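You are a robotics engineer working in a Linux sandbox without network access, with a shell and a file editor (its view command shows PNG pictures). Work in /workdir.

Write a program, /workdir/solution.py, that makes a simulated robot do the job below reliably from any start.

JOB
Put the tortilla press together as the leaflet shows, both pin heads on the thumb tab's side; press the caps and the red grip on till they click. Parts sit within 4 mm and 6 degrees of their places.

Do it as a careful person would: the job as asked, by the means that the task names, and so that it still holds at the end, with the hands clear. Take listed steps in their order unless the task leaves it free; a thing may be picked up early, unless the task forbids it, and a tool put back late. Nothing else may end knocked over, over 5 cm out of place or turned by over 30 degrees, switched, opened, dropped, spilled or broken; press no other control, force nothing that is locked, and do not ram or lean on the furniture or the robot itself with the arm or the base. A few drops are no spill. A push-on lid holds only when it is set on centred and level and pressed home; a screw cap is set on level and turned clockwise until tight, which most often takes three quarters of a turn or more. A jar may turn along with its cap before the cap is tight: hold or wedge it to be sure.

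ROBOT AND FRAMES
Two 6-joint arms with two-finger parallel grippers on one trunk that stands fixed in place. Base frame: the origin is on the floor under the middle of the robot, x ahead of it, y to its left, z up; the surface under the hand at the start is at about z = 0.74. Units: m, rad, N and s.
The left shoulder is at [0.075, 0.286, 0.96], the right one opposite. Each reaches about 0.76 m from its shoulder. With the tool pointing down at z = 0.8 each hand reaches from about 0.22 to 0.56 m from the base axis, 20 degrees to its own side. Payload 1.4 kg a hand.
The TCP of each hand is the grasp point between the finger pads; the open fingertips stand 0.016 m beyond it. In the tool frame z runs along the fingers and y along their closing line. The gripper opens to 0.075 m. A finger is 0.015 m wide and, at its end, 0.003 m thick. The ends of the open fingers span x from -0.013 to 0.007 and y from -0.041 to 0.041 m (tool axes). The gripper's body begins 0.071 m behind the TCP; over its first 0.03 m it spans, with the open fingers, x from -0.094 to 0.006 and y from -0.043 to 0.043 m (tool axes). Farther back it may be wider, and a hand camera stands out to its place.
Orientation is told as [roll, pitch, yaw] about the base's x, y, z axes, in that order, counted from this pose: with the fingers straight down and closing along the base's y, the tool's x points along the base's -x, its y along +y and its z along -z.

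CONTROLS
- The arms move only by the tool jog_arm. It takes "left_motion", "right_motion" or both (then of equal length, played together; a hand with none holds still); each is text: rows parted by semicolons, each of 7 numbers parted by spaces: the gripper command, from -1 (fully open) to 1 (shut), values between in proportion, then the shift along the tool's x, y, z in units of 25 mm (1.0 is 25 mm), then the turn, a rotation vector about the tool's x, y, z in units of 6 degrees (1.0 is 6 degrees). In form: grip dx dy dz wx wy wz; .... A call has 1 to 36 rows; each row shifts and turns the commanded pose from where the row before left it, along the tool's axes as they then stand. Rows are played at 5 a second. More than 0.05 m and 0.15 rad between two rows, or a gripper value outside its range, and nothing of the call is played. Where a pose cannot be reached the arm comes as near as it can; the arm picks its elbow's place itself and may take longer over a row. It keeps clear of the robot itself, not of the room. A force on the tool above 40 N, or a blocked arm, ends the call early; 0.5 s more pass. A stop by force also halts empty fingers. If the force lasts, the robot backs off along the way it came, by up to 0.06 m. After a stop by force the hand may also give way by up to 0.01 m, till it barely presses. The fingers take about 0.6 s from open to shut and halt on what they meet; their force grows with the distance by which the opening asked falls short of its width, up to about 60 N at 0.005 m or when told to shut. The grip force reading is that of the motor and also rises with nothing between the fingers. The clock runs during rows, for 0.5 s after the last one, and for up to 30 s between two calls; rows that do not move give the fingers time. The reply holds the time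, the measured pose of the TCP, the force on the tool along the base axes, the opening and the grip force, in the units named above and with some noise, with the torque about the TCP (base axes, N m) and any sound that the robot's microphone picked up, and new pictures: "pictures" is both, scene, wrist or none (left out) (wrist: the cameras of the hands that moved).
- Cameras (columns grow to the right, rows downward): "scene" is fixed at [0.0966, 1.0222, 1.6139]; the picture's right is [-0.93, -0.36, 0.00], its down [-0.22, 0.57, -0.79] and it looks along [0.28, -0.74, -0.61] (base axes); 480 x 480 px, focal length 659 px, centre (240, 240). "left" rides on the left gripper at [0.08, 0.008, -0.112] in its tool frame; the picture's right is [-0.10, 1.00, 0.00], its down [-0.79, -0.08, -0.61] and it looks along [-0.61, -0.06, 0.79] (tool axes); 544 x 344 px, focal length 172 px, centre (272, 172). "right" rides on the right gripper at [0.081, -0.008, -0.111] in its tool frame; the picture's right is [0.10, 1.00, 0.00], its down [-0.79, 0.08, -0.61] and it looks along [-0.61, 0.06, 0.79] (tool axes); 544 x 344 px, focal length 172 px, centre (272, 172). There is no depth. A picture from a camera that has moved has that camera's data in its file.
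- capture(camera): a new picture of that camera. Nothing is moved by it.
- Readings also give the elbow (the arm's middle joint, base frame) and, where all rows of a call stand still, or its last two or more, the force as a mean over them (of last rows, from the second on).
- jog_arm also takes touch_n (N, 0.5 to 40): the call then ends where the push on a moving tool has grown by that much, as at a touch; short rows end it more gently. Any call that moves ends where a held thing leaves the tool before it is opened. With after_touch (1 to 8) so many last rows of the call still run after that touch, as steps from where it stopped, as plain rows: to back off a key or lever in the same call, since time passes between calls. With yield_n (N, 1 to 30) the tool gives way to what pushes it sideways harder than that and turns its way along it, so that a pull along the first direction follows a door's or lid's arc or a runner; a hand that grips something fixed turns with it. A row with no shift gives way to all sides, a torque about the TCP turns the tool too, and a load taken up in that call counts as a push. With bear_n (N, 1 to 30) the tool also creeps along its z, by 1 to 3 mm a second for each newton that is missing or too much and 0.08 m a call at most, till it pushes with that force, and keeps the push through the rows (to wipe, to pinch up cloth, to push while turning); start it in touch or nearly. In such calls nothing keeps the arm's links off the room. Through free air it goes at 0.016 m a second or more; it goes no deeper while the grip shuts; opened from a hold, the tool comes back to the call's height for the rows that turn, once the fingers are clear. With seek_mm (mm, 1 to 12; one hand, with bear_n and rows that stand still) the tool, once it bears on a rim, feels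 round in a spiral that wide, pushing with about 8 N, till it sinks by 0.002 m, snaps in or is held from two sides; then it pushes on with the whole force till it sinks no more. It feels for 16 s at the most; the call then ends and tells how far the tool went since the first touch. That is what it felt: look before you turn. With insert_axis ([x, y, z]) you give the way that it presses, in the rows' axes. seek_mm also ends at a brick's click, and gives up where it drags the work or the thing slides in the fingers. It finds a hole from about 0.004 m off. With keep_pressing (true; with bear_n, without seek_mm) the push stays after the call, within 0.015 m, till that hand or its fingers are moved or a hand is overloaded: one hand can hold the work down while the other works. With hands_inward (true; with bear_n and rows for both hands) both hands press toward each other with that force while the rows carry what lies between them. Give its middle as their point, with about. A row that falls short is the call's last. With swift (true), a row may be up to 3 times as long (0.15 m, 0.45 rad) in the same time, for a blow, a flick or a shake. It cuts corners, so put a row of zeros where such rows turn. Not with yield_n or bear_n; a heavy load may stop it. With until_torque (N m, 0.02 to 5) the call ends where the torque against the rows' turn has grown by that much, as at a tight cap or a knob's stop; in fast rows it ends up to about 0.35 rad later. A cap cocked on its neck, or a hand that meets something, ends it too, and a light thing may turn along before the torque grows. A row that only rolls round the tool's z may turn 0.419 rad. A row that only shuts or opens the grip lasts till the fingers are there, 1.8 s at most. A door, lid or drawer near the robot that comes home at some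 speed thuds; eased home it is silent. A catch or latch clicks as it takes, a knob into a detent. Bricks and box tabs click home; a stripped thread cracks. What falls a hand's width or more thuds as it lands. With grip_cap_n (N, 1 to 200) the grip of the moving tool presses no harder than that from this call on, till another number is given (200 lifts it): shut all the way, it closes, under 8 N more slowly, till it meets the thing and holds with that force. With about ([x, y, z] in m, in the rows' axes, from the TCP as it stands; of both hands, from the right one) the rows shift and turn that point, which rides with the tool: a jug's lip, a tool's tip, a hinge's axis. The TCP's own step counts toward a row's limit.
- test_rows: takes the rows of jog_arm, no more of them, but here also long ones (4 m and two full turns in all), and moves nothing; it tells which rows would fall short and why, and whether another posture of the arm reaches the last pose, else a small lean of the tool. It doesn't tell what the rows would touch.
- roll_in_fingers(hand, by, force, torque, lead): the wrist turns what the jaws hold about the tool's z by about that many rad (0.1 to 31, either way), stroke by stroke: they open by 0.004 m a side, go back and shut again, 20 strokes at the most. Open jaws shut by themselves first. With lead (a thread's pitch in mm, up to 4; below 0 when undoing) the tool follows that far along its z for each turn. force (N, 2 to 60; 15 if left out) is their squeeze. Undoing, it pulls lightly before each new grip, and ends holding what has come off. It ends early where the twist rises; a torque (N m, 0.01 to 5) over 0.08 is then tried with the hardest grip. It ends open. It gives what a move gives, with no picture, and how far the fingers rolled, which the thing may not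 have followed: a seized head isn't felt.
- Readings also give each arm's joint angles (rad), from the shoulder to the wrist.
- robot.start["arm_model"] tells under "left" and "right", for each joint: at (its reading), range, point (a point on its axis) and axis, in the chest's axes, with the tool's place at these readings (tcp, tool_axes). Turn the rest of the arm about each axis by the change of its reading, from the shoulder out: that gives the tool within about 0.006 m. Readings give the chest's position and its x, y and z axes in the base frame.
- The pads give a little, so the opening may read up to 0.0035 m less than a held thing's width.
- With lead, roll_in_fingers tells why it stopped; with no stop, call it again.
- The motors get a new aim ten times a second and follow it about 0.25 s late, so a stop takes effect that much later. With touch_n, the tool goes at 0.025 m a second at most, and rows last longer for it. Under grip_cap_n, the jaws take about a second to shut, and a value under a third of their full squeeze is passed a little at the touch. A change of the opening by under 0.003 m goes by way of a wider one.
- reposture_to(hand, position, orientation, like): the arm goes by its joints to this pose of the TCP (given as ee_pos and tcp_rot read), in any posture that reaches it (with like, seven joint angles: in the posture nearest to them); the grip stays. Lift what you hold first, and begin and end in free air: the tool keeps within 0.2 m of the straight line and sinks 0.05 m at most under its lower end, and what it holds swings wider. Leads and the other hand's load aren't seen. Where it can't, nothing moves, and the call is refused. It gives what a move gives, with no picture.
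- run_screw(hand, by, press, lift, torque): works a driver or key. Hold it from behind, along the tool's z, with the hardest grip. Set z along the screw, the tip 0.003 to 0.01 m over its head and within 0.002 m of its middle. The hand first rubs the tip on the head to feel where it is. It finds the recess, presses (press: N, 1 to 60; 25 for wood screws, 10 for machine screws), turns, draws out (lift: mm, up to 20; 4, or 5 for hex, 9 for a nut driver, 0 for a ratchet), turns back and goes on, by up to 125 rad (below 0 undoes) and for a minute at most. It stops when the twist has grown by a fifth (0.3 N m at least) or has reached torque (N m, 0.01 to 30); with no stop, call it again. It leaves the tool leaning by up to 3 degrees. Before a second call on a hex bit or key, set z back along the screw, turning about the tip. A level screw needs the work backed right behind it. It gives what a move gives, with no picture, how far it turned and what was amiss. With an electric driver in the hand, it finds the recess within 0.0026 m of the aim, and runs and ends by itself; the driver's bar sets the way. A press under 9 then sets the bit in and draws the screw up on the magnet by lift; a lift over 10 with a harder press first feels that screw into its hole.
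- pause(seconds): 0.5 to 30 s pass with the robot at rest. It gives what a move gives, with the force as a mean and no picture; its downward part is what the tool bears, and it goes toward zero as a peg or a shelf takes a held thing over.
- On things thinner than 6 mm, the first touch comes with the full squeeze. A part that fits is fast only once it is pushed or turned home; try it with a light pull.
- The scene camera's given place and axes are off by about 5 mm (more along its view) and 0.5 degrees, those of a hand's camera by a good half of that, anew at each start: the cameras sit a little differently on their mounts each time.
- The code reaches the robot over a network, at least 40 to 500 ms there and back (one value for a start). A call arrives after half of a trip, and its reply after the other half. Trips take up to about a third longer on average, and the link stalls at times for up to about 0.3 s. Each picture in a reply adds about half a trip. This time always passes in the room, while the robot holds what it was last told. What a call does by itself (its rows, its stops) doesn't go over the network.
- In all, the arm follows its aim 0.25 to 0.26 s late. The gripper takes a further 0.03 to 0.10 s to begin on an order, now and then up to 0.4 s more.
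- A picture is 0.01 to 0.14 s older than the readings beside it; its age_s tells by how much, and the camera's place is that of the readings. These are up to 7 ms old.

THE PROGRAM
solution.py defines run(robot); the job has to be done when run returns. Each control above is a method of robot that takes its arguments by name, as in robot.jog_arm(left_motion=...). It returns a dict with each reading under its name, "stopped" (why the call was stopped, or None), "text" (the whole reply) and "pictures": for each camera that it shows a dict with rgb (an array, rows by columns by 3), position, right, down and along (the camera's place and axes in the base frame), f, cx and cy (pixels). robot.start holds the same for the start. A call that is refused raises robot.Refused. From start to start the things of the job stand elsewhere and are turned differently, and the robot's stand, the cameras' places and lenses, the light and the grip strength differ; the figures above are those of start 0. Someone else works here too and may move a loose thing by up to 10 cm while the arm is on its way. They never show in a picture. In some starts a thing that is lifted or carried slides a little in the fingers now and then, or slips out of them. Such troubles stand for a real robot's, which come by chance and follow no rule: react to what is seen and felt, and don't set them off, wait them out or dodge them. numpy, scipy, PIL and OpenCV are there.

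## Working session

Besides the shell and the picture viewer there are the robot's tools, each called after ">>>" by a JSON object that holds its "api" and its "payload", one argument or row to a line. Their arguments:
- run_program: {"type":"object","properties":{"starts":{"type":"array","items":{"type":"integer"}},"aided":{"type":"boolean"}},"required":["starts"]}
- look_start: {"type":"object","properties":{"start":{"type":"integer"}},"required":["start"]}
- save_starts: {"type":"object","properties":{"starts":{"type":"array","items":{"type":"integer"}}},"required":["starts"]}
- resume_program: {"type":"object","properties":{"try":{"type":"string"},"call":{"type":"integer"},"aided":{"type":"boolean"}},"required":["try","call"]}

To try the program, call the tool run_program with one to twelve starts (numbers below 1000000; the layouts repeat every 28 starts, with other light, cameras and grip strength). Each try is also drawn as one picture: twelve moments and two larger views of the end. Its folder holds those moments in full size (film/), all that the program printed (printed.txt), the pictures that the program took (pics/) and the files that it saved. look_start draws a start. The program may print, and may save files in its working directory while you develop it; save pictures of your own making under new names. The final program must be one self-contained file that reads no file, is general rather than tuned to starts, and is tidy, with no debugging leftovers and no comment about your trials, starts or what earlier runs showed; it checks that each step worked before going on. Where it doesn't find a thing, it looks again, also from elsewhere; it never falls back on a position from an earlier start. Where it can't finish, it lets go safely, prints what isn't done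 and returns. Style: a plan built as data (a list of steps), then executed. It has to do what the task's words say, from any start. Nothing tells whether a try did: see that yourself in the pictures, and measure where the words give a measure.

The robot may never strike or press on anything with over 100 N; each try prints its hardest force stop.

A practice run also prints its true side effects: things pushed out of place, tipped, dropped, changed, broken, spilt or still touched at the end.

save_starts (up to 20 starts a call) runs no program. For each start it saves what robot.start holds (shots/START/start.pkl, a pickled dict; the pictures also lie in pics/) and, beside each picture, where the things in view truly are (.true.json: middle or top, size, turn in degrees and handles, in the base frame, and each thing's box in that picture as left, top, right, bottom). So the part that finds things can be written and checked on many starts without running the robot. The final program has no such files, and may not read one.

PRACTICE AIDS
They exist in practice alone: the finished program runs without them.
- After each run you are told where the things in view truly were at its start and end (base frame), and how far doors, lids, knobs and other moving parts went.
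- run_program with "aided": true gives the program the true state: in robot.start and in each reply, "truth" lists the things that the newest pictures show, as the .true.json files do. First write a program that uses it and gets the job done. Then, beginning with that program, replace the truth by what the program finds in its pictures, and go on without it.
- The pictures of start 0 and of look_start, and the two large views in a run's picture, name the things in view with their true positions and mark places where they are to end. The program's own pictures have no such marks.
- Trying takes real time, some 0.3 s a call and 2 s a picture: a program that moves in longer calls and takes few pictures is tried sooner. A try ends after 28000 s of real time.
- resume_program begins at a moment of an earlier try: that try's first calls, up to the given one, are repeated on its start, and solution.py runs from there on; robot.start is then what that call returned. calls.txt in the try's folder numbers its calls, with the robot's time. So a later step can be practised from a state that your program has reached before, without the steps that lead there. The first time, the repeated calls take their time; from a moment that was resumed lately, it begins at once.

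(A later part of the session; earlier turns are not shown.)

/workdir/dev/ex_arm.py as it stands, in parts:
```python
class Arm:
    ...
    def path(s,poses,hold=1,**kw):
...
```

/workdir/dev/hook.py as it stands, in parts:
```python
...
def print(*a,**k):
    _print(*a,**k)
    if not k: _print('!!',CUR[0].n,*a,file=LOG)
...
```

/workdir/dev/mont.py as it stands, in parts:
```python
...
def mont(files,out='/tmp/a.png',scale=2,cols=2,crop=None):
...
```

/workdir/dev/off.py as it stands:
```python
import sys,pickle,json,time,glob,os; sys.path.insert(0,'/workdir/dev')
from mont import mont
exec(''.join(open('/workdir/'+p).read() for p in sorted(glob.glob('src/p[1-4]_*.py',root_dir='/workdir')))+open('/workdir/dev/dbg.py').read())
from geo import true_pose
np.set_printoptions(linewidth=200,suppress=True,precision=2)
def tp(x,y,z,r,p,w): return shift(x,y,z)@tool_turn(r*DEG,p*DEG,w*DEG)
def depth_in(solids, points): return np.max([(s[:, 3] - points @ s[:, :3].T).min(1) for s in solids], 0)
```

```bash
cd /workdir && sed -n 480,870p runs/040_start500016/dev.txt | grep -v '^[0-9]* jog' | cut -c1-190 | awk 'NR<400' | grep -n 'cap\|^>' | cut -c1-200 | head -150
```

```text
1:> withdraw left
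3:> withdraw right
5:===== 4 press the far cap on
6:   368 look l1.6/0.1 far cap 0.97 ~[ 0.  38.7 20.5] [0.5 0.4 0. ] H[-10.1  -0.   17.8] [-152.3   -0.    90. ] | base 0.72 [369.6   6.2 740.4] [0.1 0.  2.7] x1
7:       E base [ 0.3 -0.8  1. ] yaw 0.7 far cap [-0.7 -2.1  1. ]
12:> push_pin far pin
13:> steer right 1.6
21:> feed right -0.5
26:> press_on far cap
27:   392 look l0.2/0.0 far cap 0.98 ~[-0.4 41.3 17.9] [0.8 0.6 0.3] H[-10.   -0.   17.9] [-152.1   -0.    90. ] | base 0.73 [369.4   5.7 740.4] [0.1 0.  2.6] x1
28:       E base [ 0.1 -1.3  1. ] yaw 0.6 far cap [ 0.6 -2.1  1.4]
29:> steer left 1.8
30:   394 look l1.0/0.1 far cap 0.97 ~[-0.4 20.9  0.2] [-0.2 -0.2 -0.2] H[-10.   -0.   17.8] [-152.3   -0.    90. ] | base 0.74 [369.4   5.7 740.4] [0.1 0.  2.7] x1
31:       E base [ 0.1 -1.3  1. ] yaw 0.7 far cap [-0.4 -2.5  0.6]
33:> enter left 9
34:   397 look l0.8/0.1 far cap 0.97 ~[ 2.2 19.3 -2. ] [0.3 0.  0.2] H[-10.   -0.   17.7] [-152.5   -0.    90. ] | base 0.76 [369.3   5.7 740.4] [0.1 0.  2.7] x1
35:       E base [ 0.  -1.3  1. ] yaw 0.7 far cap [ 0.2 -2.9  0.5]
36:   400 look l0.2/0.1 far cap 0.98 ~[ 2.7 15.8  0.6] [ 0.5 -0.2 -0.1] H[-10.   -0.   17.6] [-152.6   -0.    90. ] | base 0.73 [369.3   5.7 740.4] [0.1 0.  2.7] x1
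37:       E base [ 0.  -1.3  1. ] yaw 0.7 far cap [-0.1 -2.4  1.1]
38:   403 look l0.2/0.1 far cap 0.94 ~[ 2.8 12.6  1.8] [ 0.1 -0.5  0.1] H[-10.   -0.   17.5] [-152.8   -0.    90. ] | base 0.71 [369.3   5.7 740.4] [0.1 0.  2.7] x1
39:       E base [ 0.  -1.3  1. ] yaw 0.7 far cap [ 0.2 -2.7  0.2]
40:   406 look l0.2/0.1 far cap 0.92 ~[ 0.8 10.3 -1.3] [0.2 0.2 0.2] H[-9.9 -0.  17.5] [-152.8   -0.    90. ] | base 0.72 [369.3   5.7 740.4] [0.1 0.  2.7] x1
41:       E base [ 0.  -1.3  1. ] yaw 0.7 far cap [-0.7 -3.   0.2]
42:   409 look l0.5/0.1 far cap 0.92 ~[-0.1  8.8 -1.4] [ 0.3  0.  -0.1] H[-9.9 -0.  17.4] [-152.9   -0.    90. ] | base 0.73 [369.3   5.7 740.4] [0.1 0.  2.7] x1
43:       E base [-0.  -1.3  1. ] yaw 0.7 far cap [ 0.4 -2.6  1. ]
44:   412 look l0.6/0.1 far cap 0.95 ~[ 0.3  7.  -1.1] [-0.   0.2  0. ] H[-9.9 -0.  17.2] [-153.   -0.   90.] | base 0.71 [369.3   5.7 740.4] [0.1 0.  2.7] x1
45:       E base [ 0.  -1.3  1. ] yaw 0.7 far cap [-0.1 -2.3  1.4]
46:> feed left 2.5
47:   416 look l0.7/0.1 far cap 0.97 ~[ 0.3  3.3 -1.6] [ 0.3  0.4 -0. ] H[-9.9 -0.  17.3] [-153.   -0.   90.] | base 0.71 [369.3   5.7 740.4] [0.1 0.  2.7] x1
48:       E base [ 0.  -1.3  1. ] yaw 0.7 far cap [ 0.1 -3.   0.9]
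49:   418 look l0.3/0.1 far cap 0.98 ~[ 0.2  2.9 -2.1] [ 0.1  0.3 -0.1] H[-9.8 -0.1 17.2] [-153.1   -0.    90. ] | base 0.73 [369.3   5.7 740.4] [0.1 0.  2.7] x1
50:       E base [-0.  -1.3  1. ] yaw 0.7 far cap [-0.1 -2.4  0.3]
51:   446 look l0.5/0.2 far cap 0.97 ~[-2.4 13.5 -7.5] [1.4 0.4 0. ] H[-9.8 -0.1 17.3] [-153.   -0.   90.] | base 0.74 [370.2   7.6 740.4] [0.1 0.  3.2] x1
52:       E base [ 0.9 -0.4  1. ] yaw 0.2 far cap [ 0.2 -1.1  0.2]
53:!! 446 press the far cap on: the far cap does not click
54:> recover
55:> withdraw left
57:> withdraw right
59:===== 4 press the far cap on
60:   462 look l2.1/0.2 far cap 0.95 ~[ 0.7 39.1 21.1] [ 0.6  0.3 -0. ] H[-9.8 -0.1 17.4] [-152.9   -0.    90. ] | base 0.73 [370.2   7.4 740.4] [0.1 0.  3.2] x1
61:       E base [ 0.9 -0.6  1. ] yaw 0.2 far cap [ 0.9 -0.7  1.7]
66:> push_pin far pin
67:> steer right 1.6
77:> feed right -0.5
82:> press_on far cap
83:   490 look l0.1/0.0 far cap 0.98 ~[ 0.7 41.1 18.3] [0.9 0.3 0.1] H[-9.8 -0.1 17.6] [-152.6   -0.    90. ] | base 0.75 [369.7   7.  740.4] [0.1 0.  3.1] x1
84:       E base [ 0.5 -1.   1. ] yaw 0.1 far cap [ 0.4 -1.2  1.9]
85:> steer left 1.8
86:   492 look l1.1/0.1 far cap 0.99 ~[-0.1 21.4  1.5] [0.2 0.  0.3] H[-9.8 -0.  17.7] [-152.6   -0.    90. ] | base 0.73 [369.8   7.  740.4] [0.1 0.  3.2] x1
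87:       E base [ 0.5 -1.   1. ] yaw 0.2 far cap [ 0.6 -1.9  0.9]
89:   494 look l0.4/0.1 far cap 0.99 ~[ 1.  19.6  0.1] [-0.2 -0.1  0.2] H[-9.8 -0.  17.7] [-152.6   -0.    90. ] | base 0.72 [369.8   7.  740.4] [0.1 0.  3.2] x1
90:       E base [ 0.5 -1.   1. ] yaw 0.2 far cap [-0.2 -1.6  0.5]
92:> enter left 9
93:   497 look l0.7/0.1 far cap 0.99 ~[ 1.3 18.1 -2.7] [ 0.4 -0.1  0.2] H[-9.9 -0.  17.6] [-152.7   -0.    90. ] | base 0.73 [369.7   7.  740.4] [0.1 0.  3.2] x1
94:       E base [ 0.4 -1.   1. ] yaw 0.2 far cap [ 0.2 -2.   0.8]
95:   500 look l0.5/0.1 far cap 0.97 ~[ 1.8 14.5  0.2] [ 0.3 -0.2  0. ] H[-9.9 -0.  17.6] [-152.7   -0.    90. ] | base 0.72 [369.8   7.  740.4] [0.1 0.  3.2] x1
96:       E base [ 0.5 -1.   1. ] yaw 0.2 far cap [-0.1 -2.5  0.6]
97:   503 look l0.1/0.0 far cap 0.91 ~[ 2.2 10.6 -0.8] [ 0.1 -0.2  0. ] H[-9.9 -0.  17.5] [-152.8   -0.    90. ] | base 0.70 [369.8   7.  740.4] [0.1 0.  3.2] x1
98:       E base [ 0.5 -1.   1. ] yaw 0.2 far cap [ 0.5 -2.4  0.6]
99:   506 look l0.5/0.1 far cap 0.96 ~[1.9 9.8 0.2] [0.6 0.1 0.1] H[-9.9 -0.  17.4] [-152.9   -0.    90. ] | base 0.70 [369.7   7.  740.4] [0.1 0.  3.2] x1
100:       E base [ 0.4 -1.   1. ] yaw 0.2 far cap [ 0.3 -2.3  0.7]
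101:   509 look l0.6/0.0 far cap 0.94 ~[-0.5  7.1 -2.7] [ 0.2  0.  -0.1] H[-9.8 -0.  17.4] [-152.9   -0.    90. ] | base 0.71 [369.7   7.  740.4] [0.1 0.  3.2] x1
102:       E base [ 0.5 -1.   1. ] yaw 0.2 far cap [ 0.  -2.1  0.8]
103:> feed left 2.5
104:   513 look l0.9/0.1 far cap 0.99 ~[-0.3  2.  -2.1] [0.1 0.3 0.1] H[-9.8 -0.  17.4] [-153.   -0.   90.] | base 0.70 [369.8   7.  740.4] [0.1 0.  3.2] x1
105:       E base [ 0.5 -1.   1. ] yaw 0.2 far cap [-0.5 -2.1  0.3]
106:   514 look l0.1/0.0 far cap 0.99 ~[-0.2  1.9 -2. ] [0.1 0.3 0. ] H[-9.8 -0.  17.4] [-153.   -0.   90.] | base 0.70 [369.7   7.  740.4] [0.1 0.  3.2] x1
107:       E base [ 0.4 -1.   1. ] yaw 0.2 far cap [-0.4 -2.2  0.4]
108:   540 look l0.6/0.1 far cap 0.98 ~[-0.2  7.2 -2.9] [ 0.5  0.6 -0.8] H[-9.8 -0.  17.4] [-153.   -0.   90.] | base 0.72 [369.9   9.  740.4] [0.1 0.  4.2] x1
109:       E base [1.6 0.  1. ] yaw 1.2 far cap [ 0.6 -1.3  0.5]
110:!! 540 press the far cap on: the far cap does not click
111:> recover
112:> withdraw left
114:> withdraw right
116:> put_back left
119:> release far cap
120:> withdraw left
121:===== 4 press the far cap on
122:> grasp far cap
123:   568 look l3.4/0.3 far cap 0.96 ~[-75.6  -3.6   3.4] [ 0.7 -0.  -3.7] | base 0.69 [368.   11.4 740.4] [0.1 0.  4.4] x1
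124:       E base [-0.3  2.4  1. ] yaw 1.4 far cap [-1.5 -1.2 -2. ]
125:> steer left 3.5
126:   570 look l1.6/0.3 far cap 0.94 ~[-75.4  -2.4   4.6] [ 2.7  0.2 -3.5] | base 0.70 [367.8  11.  740.4] [0.  0.  4.4] x1
127:       E base [-0.5  2.   1. ] yaw 1.4 far cap [-1.5 -0.3 -0.6]
129:   573 look l0.5/0.1 far cap 0.97 ~[-75.4  -2.8   4.2] [ 3.3  0.3 -3.4] | base 0.72 [367.8  11.2 740.4] [0.  0.  4.4] x1
130:       E base [-0.5  2.2  1. ] yaw 1.4 far cap [-1.5 -0.5 -0.9]
132:> steer left 1.7
133:   575 look l0.3/0.1 far cap 0.96 ~[-75.4  -2.5   4.4] [ 4.3  0.6 -3.5] | base 0.72 [367.7  11.4 740.4] [0.  0.  4.4] x1
134:       E base [-0.6  2.4  1. ] yaw 1.4 far cap [-1.6 -0.1 -0.6]
136:   579 look l0.0/0.0 far cap 0.96 ~[-75.9  -2.5  61.4] [ 5.   0.5 -3.4] H[-10.1  -0.1  19.8] [-145.4   -0.    90. ] x1
137:       E base [-0.6  2.4  1. ] yaw 1.4 far cap [-1.1 -0.1 -0.5]
138:   581 look l2.6/0.6 far cap 0.98 ~[ 0.7 37.1 25.4] [ 0.9 -0.   0.4] H[-10.2  -0.1  19.8] [-145.2   -0.    90. ] | base 0.74 [367.7  11.4 740.4] [0.  0.  4.4] x1
139:       E base [-0.6  2.5  1. ] yaw 1.4 far cap [-2.3  0.3  0. ]
144:> push_pin far pin
145:> steer right 1.6
155:> feed right -0.5
162:> press_on far cap
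163:   608 look l0.1/0.0 far cap 0.96 ~[-0.4 38.6 23.1] [1.5 0.2 0.5] H[-10.3  -0.1  19.9] [-144.8   -0.    90. ] | base 0.73 [367.5  10.5 740.4] [0.1 0.  4.3] x1
164:       E base [-0.8  1.5  1. ] yaw 1.3 far cap [-1.6 -0.5  0.8]
165:> steer left 1.8
166:   610 look l0.6/0.2 far cap 0.99 ~[ 1.3 20.   2.2] [-0.2 -0.5 -0.1] H[-10.3  -0.2  19.8] [-145.   -0.   90.] | base 0.77 [367.5  10.5 740.4] [0.1 0.  4.3] x1
167:       E base [-0.8  1.5  1. ] yaw 1.3 far cap [-1.5 -0.7 -0.3]
169:   615 look l0.4/0.2 far cap 0.98 ~[ 1.2 20.1 -1. ] [ 0.3 -0.2 -0.4] H[-10.3  -0.2  19.8] [-145.   -0.   90.] | base 0.77 [367.5  10.5 740.4] [0.1 0.  4.3] x1
170:       E base [-0.8  1.5  1. ] yaw 1.3 far cap [-2.5 -1.7  0.5]
172:> enter left 9
173:   618 look l0.5/0.1 far cap 0.90 ~[ 1.5 17.2 -1. ] [0.1 0.2 0.3] H[-10.3  -0.2  19.7] [-145.2   -0.    90. ] | base 0.77 [367.5  10.5 740.4] [0.1 0.  4.3] x1
174:       E base [-0.8  1.5  1. ] yaw 1.3 far cap [-2.  -0.5  0.5]
175:   621 look l0.9/0.1 far cap 0.94 ~[ 3.7 13.7  0.3] [-0.3 -0.2  0.1] H[-10.3  -0.2  19.6] [-145.4   -0.    90. ] | base 0.76 [367.5  10.5 740.4] [0.1 0.  4.3] x1
176:       E base [-0.8  1.6  1. ] yaw 1.3 far cap [-1.6 -0.9 -0.3]
177:   624 look l0.5/0.1 far cap 0.97 ~[ 2.7  8.7 -0.1] [-0.1 -0.2  0.1] H[-10.2  -0.2  19.6] [-145.5   -0.    90. ] | base 0.74 [367.5  10.5 740.4] [0.1 0.  4.3] x1
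178:       E base [-0.8  1.6  1. ] yaw 1.3 far cap [-2.2 -0.9  0.3]
179:   627 look l0.5/0.1 far cap 0.98 ~[ 0.8  6.4 -0.4] [ 0.1 -0.   0.2] H[-10.2  -0.2  19.6] [-145.6   -0.    90. ] | base 0.74 [367.5  10.5 740.4] [0.1 0.  4.3] x1
180:       E base [-0.8  1.6  1. ] yaw 1.3 far cap [-1.9 -1.4  0. ]
181:   630 look l0.3/0.1 far cap 0.97 ~[ 0.5  6.  -0.7] [0.2 0.2 0.2] H[-10.2  -0.2  19.6] [-145.6   -0.    90. ] | base 0.75 [367.5  10.5 740.4] [0.1 0.  4.3] x1
182:       E base [-0.8  1.5  1. ] yaw 0.3 far cap [-2.2 -0.8 -0.2]
183:> feed left 2.5
184:   634 look l0.2/0.0 far cap 0.96 ~[ 0.9  3.3 -1.4] [0.1 0.1 0.1] H[-10.1  -0.2  19.5] [-145.7   -0.    90. ] | base 0.73 [367.5  10.5 740.4] [0.1 0.  4.3] x1
185:       E base [-0.8  1.6  1. ] yaw 0.3 far cap [-1.6 -0.4  0.1]
186:   636 look l0.5/0.0 far cap 0.98 ~[ 0.   1.5 -1. ] [ 0.  -0.  -0.1] H[-10.1  -0.2  19.5] [-145.8   -0.    90. ] | base 0.74 [367.5  10.5 740.4] [0.1 0.  4.3] x1
187:       E base [-0.8  1.5  1. ] yaw 0.3 far cap [-1.3 -0.3  0.4]
188:> release far cap base
189:> withdraw left
190:> withdraw right
191:   655 look l1.6/0.1 far cap 0.84 ~[-0.2 -0.4 -0. ] [ 0. -0.  0.] | base 0.68 [367.6  10.6 740.4] [0.  0.  4.2] x2
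192:       E base [-0.7  0.7  1. ] yaw 0.2 far cap [-1.2  0.8  0.4]
```

```bash
cd /workdir && ls runs/040_start500016/ov | tr '\n' ' ' | cut -c1-3000
```

```text
0005_left.jpg 0006_right.jpg 0013_left.jpg 0015_left.jpg 0017_left.jpg 0020_left.jpg 0030_left.jpg 0034_left.jpg 0036_left.jpg 0038_left.jpg 0040_left.jpg 0043_left.jpg 0048_left.jpg 0051_right.jpg 0054_left.jpg 0054_right.jpg 0057_left.jpg 0057_right.jpg 0063_left.jpg 0063_right.jpg 0066_left.jpg 0066_right.jpg 0069_left.jpg 0069_right.jpg 0072_left.jpg 0072_right.jpg 0079_left.jpg 0079_right.jpg 0083_left.jpg 0083_right.jpg 0088_left.jpg 0088_right.jpg 0093_left.jpg 0093_right.jpg 0097_right.jpg 0099_right.jpg 0101_right.jpg 0105_right.jpg 0111_right.jpg 0116_right.jpg 0118_right.jpg 0120_right.jpg 0124_right.jpg 0128_right.jpg 0131_left.jpg 0134_left.jpg 0134_right.jpg 0137_left.jpg 0137_right.jpg 0140_left.jpg 0140_right.jpg 0144_left.jpg 0144_right.jpg 0148_left.jpg 0148_right.jpg 0152_left.jpg 0152_right.jpg 0156_left.jpg 0156_right.jpg 0160_left.jpg 0160_right.jpg 0164_left.jpg 0164_right.jpg 0168_left.jpg 0168_right.jpg 0172_left.jpg 0172_right.jpg 0176_left.jpg 0176_right.jpg 0180_left.jpg 0180_right.jpg 0184_left.jpg 0184_right.jpg 0186_left.jpg 0186_right.jpg 0191_left.jpg 0191_right.jpg 0195_left.jpg 0195_right.jpg 0199_left.jpg 0199_right.jpg 0203_left.jpg 0203_right.jpg 0207_left.jpg 0207_right.jpg 0211_left.jpg 0211_right.jpg 0214_left.jpg 0214_right.jpg 0224_right.jpg 0226_right.jpg 0228_right.jpg 0232_right.jpg 0234_right.jpg 0236_right.jpg 0238_right.jpg 0240_right.jpg 0246_right.jpg 0250_right.jpg 0256_left.jpg 0258_left.jpg 0260_left.jpg 0264_left.jpg 0266_left.jpg 0269_right.jpg 0271_right.jpg 0274_left.jpg 0274_right.jpg 0278_left.jpg 0278_right.jpg 0281_left.jpg 0281_right.jpg 0283_left.jpg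 0285_left.jpg 0289_left.jpg 0293_left.jpg 0296_left.jpg 0299_left.jpg 0302_left.jpg 0305_left.jpg 0308_left.jpg 0311_left.jpg 0314_left.jpg 0317_left.jpg 0320_left.jpg 0323_left.jpg 0324_left.jpg 0352_left.jpg 0368_left.jpg 0371_right.jpg 0373_right.jpg 0378_left.jpg 0378_right.jpg 0384_left.jpg 0384_right.jpg 0388_left.jpg 0388_right.jpg 0390_left.jpg 0390_right.jpg 0392_left.jpg 0394_left.jpg 0397_left.jpg 0400_left.jpg 0403_left.jpg 0406_left.jpg 0409_left.jpg 0412_left.jpg 0416_left.jpg 0418_left.jpg 0446_left.jpg 0462_left.jpg 0465_right.jpg 0467_right.jpg 0470_left.jpg 0470_right.jpg 0475_left.jpg 0475_right.jpg 0481_left.jpg 0481_right.jpg 0485_left.jpg 0485_right.jpg 0488_left.jpg 0488_right.jpg 0490_left.jpg 0492_left.jpg 0494_left.jpg 0497_left.jpg 0500_left.jpg 0503_left.jpg 0506_left.jpg 0509_left.jpg 0513_left.jpg 0514_left.jpg 0540_left.jpg 0568_left.jpg 0570_left.jpg 0573_left.jpg 0575_left.jpg 0579_left.jpg 0581_left.jpg 0584_right.jpg 0586_right.jpg 0589_left.jpg 0589_right.jpg 0593_left.jpg 0593_right.jpg 0596_left.jpg 0596_right.jpg 0600_left.jpg 0600_right.jpg 0604_left.jpg 0604_right.jpg 0606_left.jpg 0606_right.jpg 0608_left.jpg 0610_left.jpg 0615_left.jpg 0618_left.jpg 0621_left.jpg 0624_left.jpg 0627_left.jpg 0630_left.jpg 0634_left.jpg 0636_left.jpg 0655_left.jpg 
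```

```bash
cd /workdir && cat dev/load.py dev/mont.py dev/dbg.py; ls runs/040_start500016/pics | head -20; ls runs/040_start500016/pics | wc -l; python3 dev/mont.py crop=400,250,700,500 2 3 runs/040_start500016/ov/0264_left.jpg runs/040_start500016/ov/0283_left.jpg runs/040_start500016/ov/0324_left.jpg runs/040_start500016/ov/0579_left.jpg runs/040_start500016/ov/0608_left.jpg runs/040_start500016/ov/0636_left.jpg
```

```text
exec(open('/workdir/dev/off.py').read())
from PIL import Image
def load_pic(run,name):
    j=json.load(open('/workdir/runs/%s/pics/%s.json'%(run,name)));j['rgb']=np.array(Image.open('/workdir/runs/%s/pics/%s.png'%(run,name)).convert('RGB'))
    return Picture(name.split('_')[1],j)
class Fake:
    def __init__(s,start): s.start=start
def load_job(run,k):
    d=pickle.load(open('/workdir/runs/%s/state_%s.pkl'%(run,k),'rb'));g=Job(Fake(d['start']));w=g.world
    for k,v in d['frames'].items(): w.frames[k].__dict__.update(v)
    w.x,w.P,w.mount=d['x'],d['P'],d['mount'];g.__dict__.update(d['job']);g.held={h:Hold(*x) for h,x in g.held.items()}
    for h in HANDS: g.arms[h].__dict__.update(d['arms'][h])
    w.last_seen=d['seen'];w.usual=d['usual']
    for h in HANDS: g.moved(h)
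    return g
def show(T): return '%s %s'%(np.round(T[:3,3]*1000,1),np.round(np.degrees(Rotation.from_matrix(T[:3,:3]).as_euler('xyz')),1))
import sys
from PIL import Image, ImageDraw
def mont(files,out='/tmp/a.png',scale=2,cols=2,crop=None):
    ims=[]
    for f in files:
        im=Image.open(f).convert('RGB') if isinstance(f,str) else Image.fromarray(f)
        if crop: im=im.crop(crop)
        im=im.resize((int(im.width*scale),int(im.height*scale)),Image.BICUBIC)
        if isinstance(f,str): ImageDraw.Draw(im).text((3,3),f.split('/')[-1],fill=(255,255,0))
        ims.append(im)
    w=max(i.width for i in ims);h=max(i.height for i in ims);cols=min(cols,len(ims))
    W=Image.new('RGB',(w*cols,h*((len(ims)+cols-1)//cols)))
    for i,im in enumerate(ims): W.paste(im,(w*(i%cols),h*(i//cols)))
    W.save(out)
if __name__=='__main__':
    a=sys.argv[1:]; crop=None
    if a[0].startswith('crop='): crop=tuple(map(int,a.pop(0)[5:].split(',')))
    mont(a[2:],scale=float(a[0]),cols=int(a[1]),crop=crop)
def overlay(world,picture,scale=2):
    im=cv2.resize(picture.rgb,None,fx=scale,fy=scale,interpolation=cv2.INTER_CUBIC);C=inv(world.camera(picture.camera))
    for k,n in enumerate(world.things):
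        if not world.knows(n): continue
        for u in picture.project(apply(C@world.pose(n),world.in_view(picture,n)[0])):
            x,y=((u+.5)*scale-.5).round().astype(int);im[y:y+1+scale//3,x:x+1+scale//3]=[(0,255,0),(0,0,255),(255,0,255),(0,255,255)][k%4]
    return im
000_left.json
000_left.png
000_right.json
000_right.png
000_scene.json
000_scene.png
005_left.json
005_left.png
006_right.json
006_right.png
016_left.json
016_left.png
018_left.json
018_left.png
020_left.json
020_left.png
024_left.json
024_left.png
037_left.json
037_left.png
416
```

View /tmp/a.png

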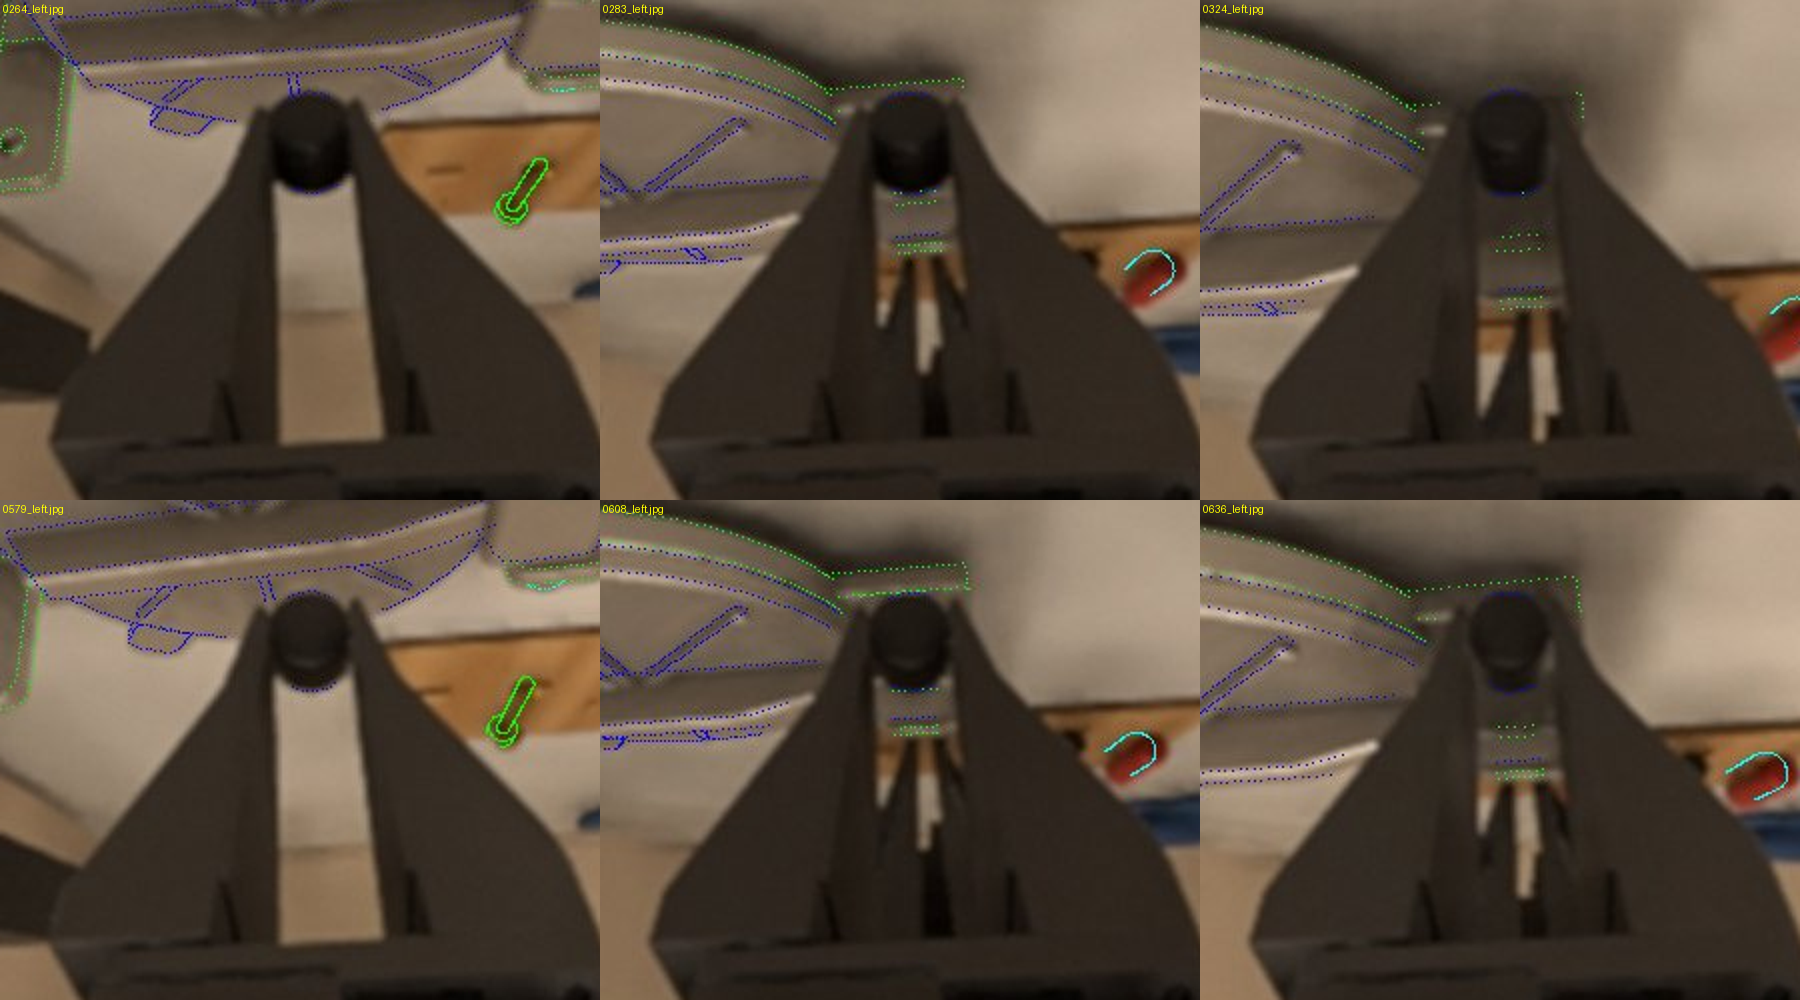

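```bash
cd /workdir && cat > dev/capz.py <<'E'
import sys,glob,json,pickle,numpy as np,cv2
from PIL import Image
sys.path.insert(0,'/workdir/dev')
from mont import mont
def pics(run):
    # map call number -> picture file, by order of captures
    calls=[l.split() for l in open('/workdir/runs/%s/calls.txt'%run)]
    return calls
def find(run,n,cam):
    ov=cv2.imread('/workdir/runs/%s/ov/%04d_%s.jpg'%(run,n,cam));ov=cv2.resize(ov,(544,344),interpolation=cv2.INTER_AREA).astype(float)
    fs=[f for f in sorted(glob.glob('/workdir/runs/%s/pics/*_%s.png'%(run,cam)))]
    return min(fs,key=lambda f:np.abs(cv2.imread(f)[::3,::3]-ov[::3,::3]).mean())
if __name__=='__main__':
    ims=[]
    for a in sys.argv[1:]:
        run,n,cam=a.split(':');f=find(run,int(n),cam);print(f)
        im=np.array(Image.open(f).convert('RGB'))[135:190,250:305].astype(float)
        ims.append((255*(im/120).clip(0,1)**0.7).astype(np.uint8))
    mont(ims,scale=8,cols=4)
E
R=040_start500016; python3 dev/capz.py $R:264:left $R:283:left $R:324:left $R:352:left $R:579:left $R:608:left $R:636:left $R:540:left; head -5 runs/$R/calls.txt
```

```text
/workdir/runs/040_start500016/pics/300_left.png
/workdir/runs/040_start500016/pics/320_left.png
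/workdir/runs/040_start500016/pics/363_left.png
/workdir/runs/040_start500016/pics/393_left.png
/workdir/runs/040_start500016/pics/630_left.png
/workdir/runs/040_start500016/pics/660_left.png
/workdir/runs/040_start500016/pics/689_left.png
/workdir/runs/040_start500016/pics/589_left.png
1 1.4 s reposture_to
2 2.5 s jog_arm
3 3.5 s reposture_to
4 4.5 s jog_arm
5 4.7 s capture
```

View /tmp/a.png

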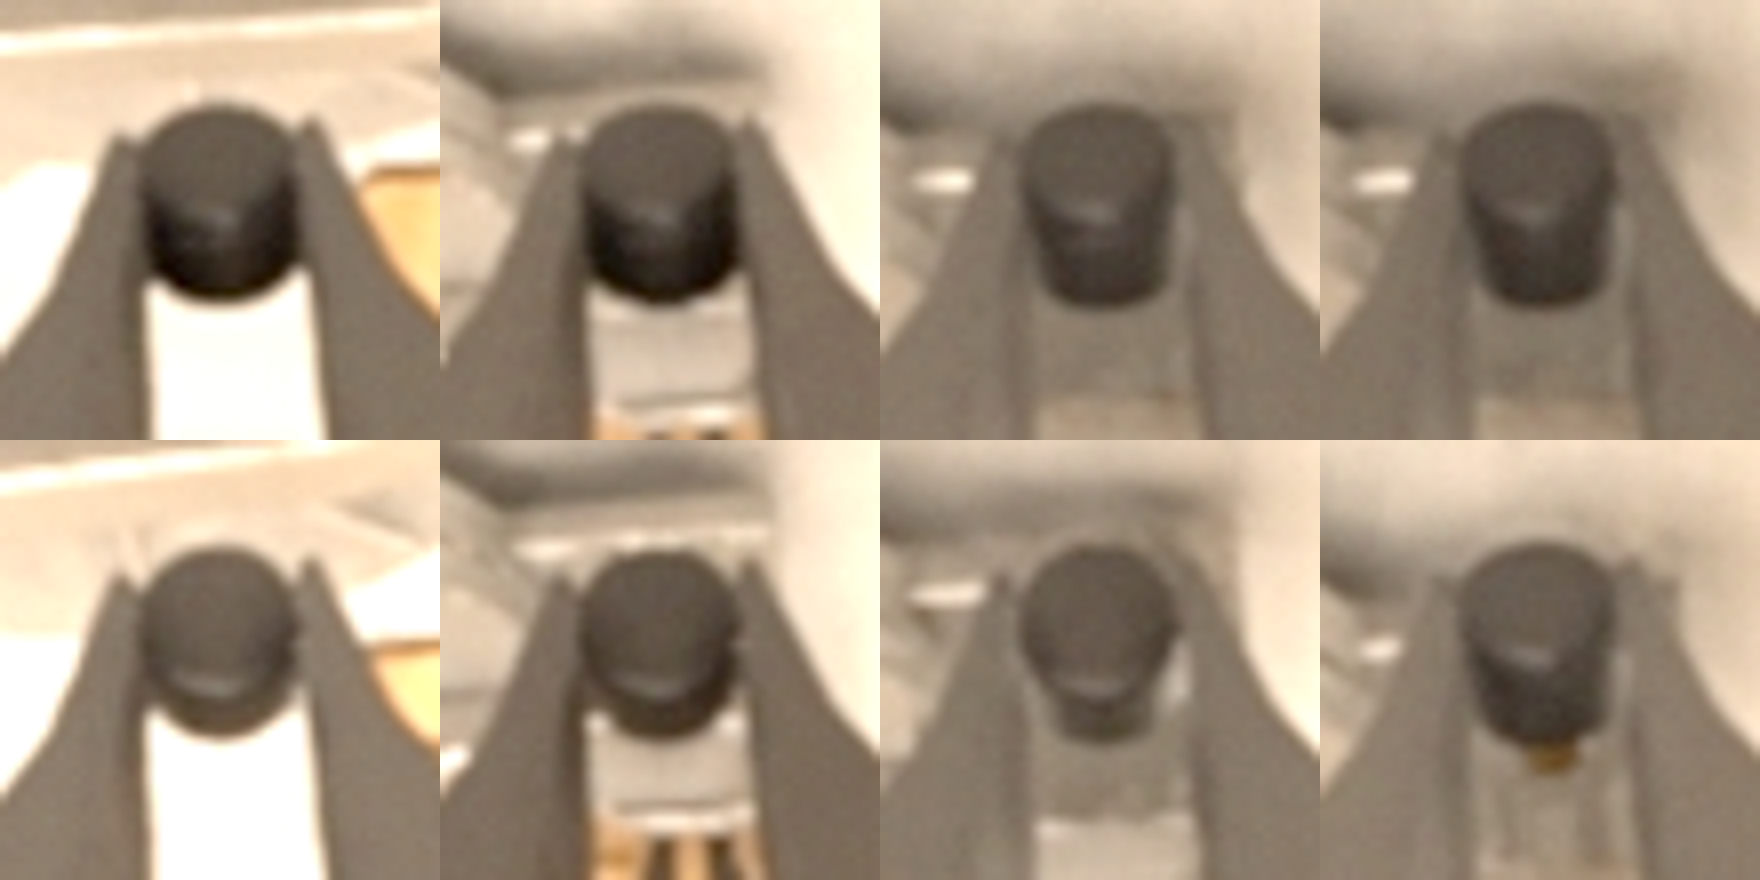

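```bash
cd /workdir && R=040_start500016; sed -n 318,356p runs/$R/dev.txt | cut -c1-220; python3 dev/mont.py crop=400,170,700,420 2 3 runs/$R/ov/0240_right.jpg runs/$R/ov/0246_right.jpg runs/$R/ov/0256_left.jpg runs/$R/ov/0258_left.jpg runs/$R/ov/0260_left.jpg runs/$R/ov/0575_left.jpg; grep -h 'lid .*H\[' runs/039_start500016/dev.txt runs/$R/dev.txt | sed 's/.*H\[/H[/; s/|.*//' | cut -c1-60 | head -40
```

```text
       E base [-1.5 -2.8  0.7] yaw 1.4 far cap [-1.  -1.5 -0.8]
> steer right 2.5
235 jog_ r p[383.6  57.5 798.1] gap 15.3 F[-0.6, 0.6, 1.8]
   236 look r1.6/0.4 far cap 0.95 ~[-78.6  12.   16.2] [ 4.8  0.3 -0.1] H[ 0.5 -7.5 10.9] [-180.   -20.3 -180. ] | base 0.64 [368.    4.3 740.1] [0.  0.  2.3] x2
       E base [-1.3 -2.7  0.7] yaw 1.3 far cap [-1.1 -1.5 -2. ]
   trim 1 calls 3.7 -> 1.4 [-2.2, -0.7, -0.5]
   238 look r1.0/0.1 far cap 0.93 ~[-76.9  11.8  16.1] [4.7 0.  0.3] H[ 0.5 -7.5 11. ] [-180.   -20.3 -180. ] | base 0.65 [368.    4.3 740.1] [0.  0.  2.3] x1
       E base [-1.3 -2.7  0.7] yaw 1.3 far cap [-0.5 -1.6 -2.1]
< steer 2.7
> steer right 3
239 jog_ r p[384.   55.1 786.6] gap 15.3 F[-2.0, -0.2, 4.3]
   240 look r1.1/0.2 far cap 0.95 ~[-77.8   9.1   4.3] [4.3 1.  0.2] H[ 0.5 -7.5 10.9] [-180.   -20.3 -180. ] | base 0.55 [367.9   4.3 740.1] [0.  0.  2.3] x3
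       E base [-1.3 -2.7  0.7] yaw 1.3 far cap [-0.3 -1.4 -3. ]
   trim 5 calls 4.1 -> 3.3 [3.5, 3.9, 1.0]
   246 look r0.7/0.1 far cap 0.92 ~[-78.1   9.1   4.6] [ 4.5  0.4 -0.1] H[ 0.6 -7.5 10.9] [-180.   -20.3 -180. ] | base 0.54 [367.9   4.3 740.1] [0.  0.  2.3] x1
       E base [-1.4 -2.7  0.7] yaw 1.3 far cap [-0.5 -1.4 -2.7]
< steer 4.1
> release far cap
247 jog_ r p[382.6  56.5 787.4] gap 15.3 F[-1.4, -3.2, -0.3]
248 jog_ r p[383.3  58.5 788.5] gap 34.3 F[-1.6, -2.6, 0.0]
> withdraw right
249 jog_ r p[382.1  56.8 876.4] gap 34.3 F[0.8, -1.0, -2.6]
   250 look r2.0/0.3 far cap 0.95 ~[-80.1   9.5   6.3] [-0.   0.  -0.7] | base 0.86 [369.2   4.  740.1] [0.1 0.  2.3] x1
       E base [-0.1 -3.   0.7] yaw 1.3 far cap [-1.2 -1.3 -0.5]
251 jog_ r p[ 304.6 -425.6  933.4] gap 34.3 F[2.7, -1.5, -0.3]
252 repo r p[ 304.6 -425.9  933. ] gap 34.3 F[-0.5, 0.7, -0.5]
253 jog_ r p[ 304.6 -426.   932.9] gap 34.3 F[-1.6, 1.1, 0.5]
> grasp far cap
254 jog_ l p[386.   60.7 858. ] gap 0.0 F[0.1, 0.2, 2.1]
255 jog_ l p[386.2  60.4 857.8] gap 35.9 F[-1.0, -0.4, 1.5]
   256 look l2.6/0.4 far cap 0.88 ~[-79.3   7.9   6.1] [-0.   0.  -0.8] | base 0.68 [368.6   4.2 740.3] [0.1 0.  2.2] x1
       E base [-0.7 -2.8  0.9] yaw 1.2 far cap [-0.8 -2.8 -0.6]
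> steer left 3.5
257 jog_ l p[383.6  59.2 817.3] gap 35.9 F[-0.1, 0.6, 3.1]
   258 look l0.5/0.1 far cap 0.91 ~[-79.2   7.4   5.9] [-0.   0.  -0.8] | base 0.72 [368.5   4.2 740.4] [0.1 0.  2.2] x1
       E base [-0.8 -2.8  1. ] yaw 1.2 far cap [-0.8 -3.3 -0.7]
< steer 2.6
> steer left 1.7
259 jog_ l p[383.3  58.2 792.7] gap 35.9 F[0.8, 0.8, 3.7]
H[14.7 -0.3 26.1] [ 180.   -15.2 -179.8] x1
H[14.8 -0.4 26.1] [ 180.   -15.3 -179.8] 
H[16.3 -0.4 24.9] [-180.   -19.7 -179.7] 
H[16.3 -0.3 25. ] [-179.9  -19.6 -179.7] 
H[16.2 -0.3 25. ] [-179.9  -19.5 -179.7] 
H[16.2 -0.3 25. ] [-179.9  -19.5 -179.6] 
H[16.2 -0.3 25. ] [-179.9  -19.5 -179.6] 
H[15.9 -0.3 25.2] [-179.9  -19.2 -179.6] 
H[15.9 -0.3 25.2] [-179.9  -19.2 -179.6] 
H[15.9 -0.3 25.3] [-179.9  -19.2 -179.6] 
H[15.9 -0.3 25.3] [-179.9  -19.2 -179.6] 
H[15.9 -0.3 25.3] [-179.9  -19.2 -179.6] 
H[16.  -0.3 25.3] [-179.9  -19.2 -179.6] 
H[16.  -0.3 25.3] [-179.9  -19.3 -179.6] 
H[16.  -0.3 25.3] [-179.9  -19.3 -179.6] 
H[16.6 -0.3 24.8] [-179.9  -19.9 -179.6] 
H[16.6 -0.3 24.8] [-179.9  -19.9 -179.6] 
H[14.   0.1 26.1] [-179.9  -15.4 -179.7] x2
H[13.8  0.1 25.9] [-180.   -15.  -179.7] 
H[13.8  0.1 25.9] [-180.   -15.1 -179.7] 
H[13.8  0.1 25.9] [-180.   -15.1 -179.7] 
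H[13.8  0.1 25.9] [-180.   -15.1 -179.7] 
H[13.8  0.1 25.9] [-180.   -15.1 -179.7] 
H[13.8  0.1 25.9] [-180.   -15.1 -179.7] 
H[14.2  0.1 25.6] [-180.   -15.5 -179.7] 
H[14.3  0.1 25.6] [ 180.   -15.6 -179.7] 
H[14.3  0.  25.6] [ 180.   -15.6 -179.7] 
```

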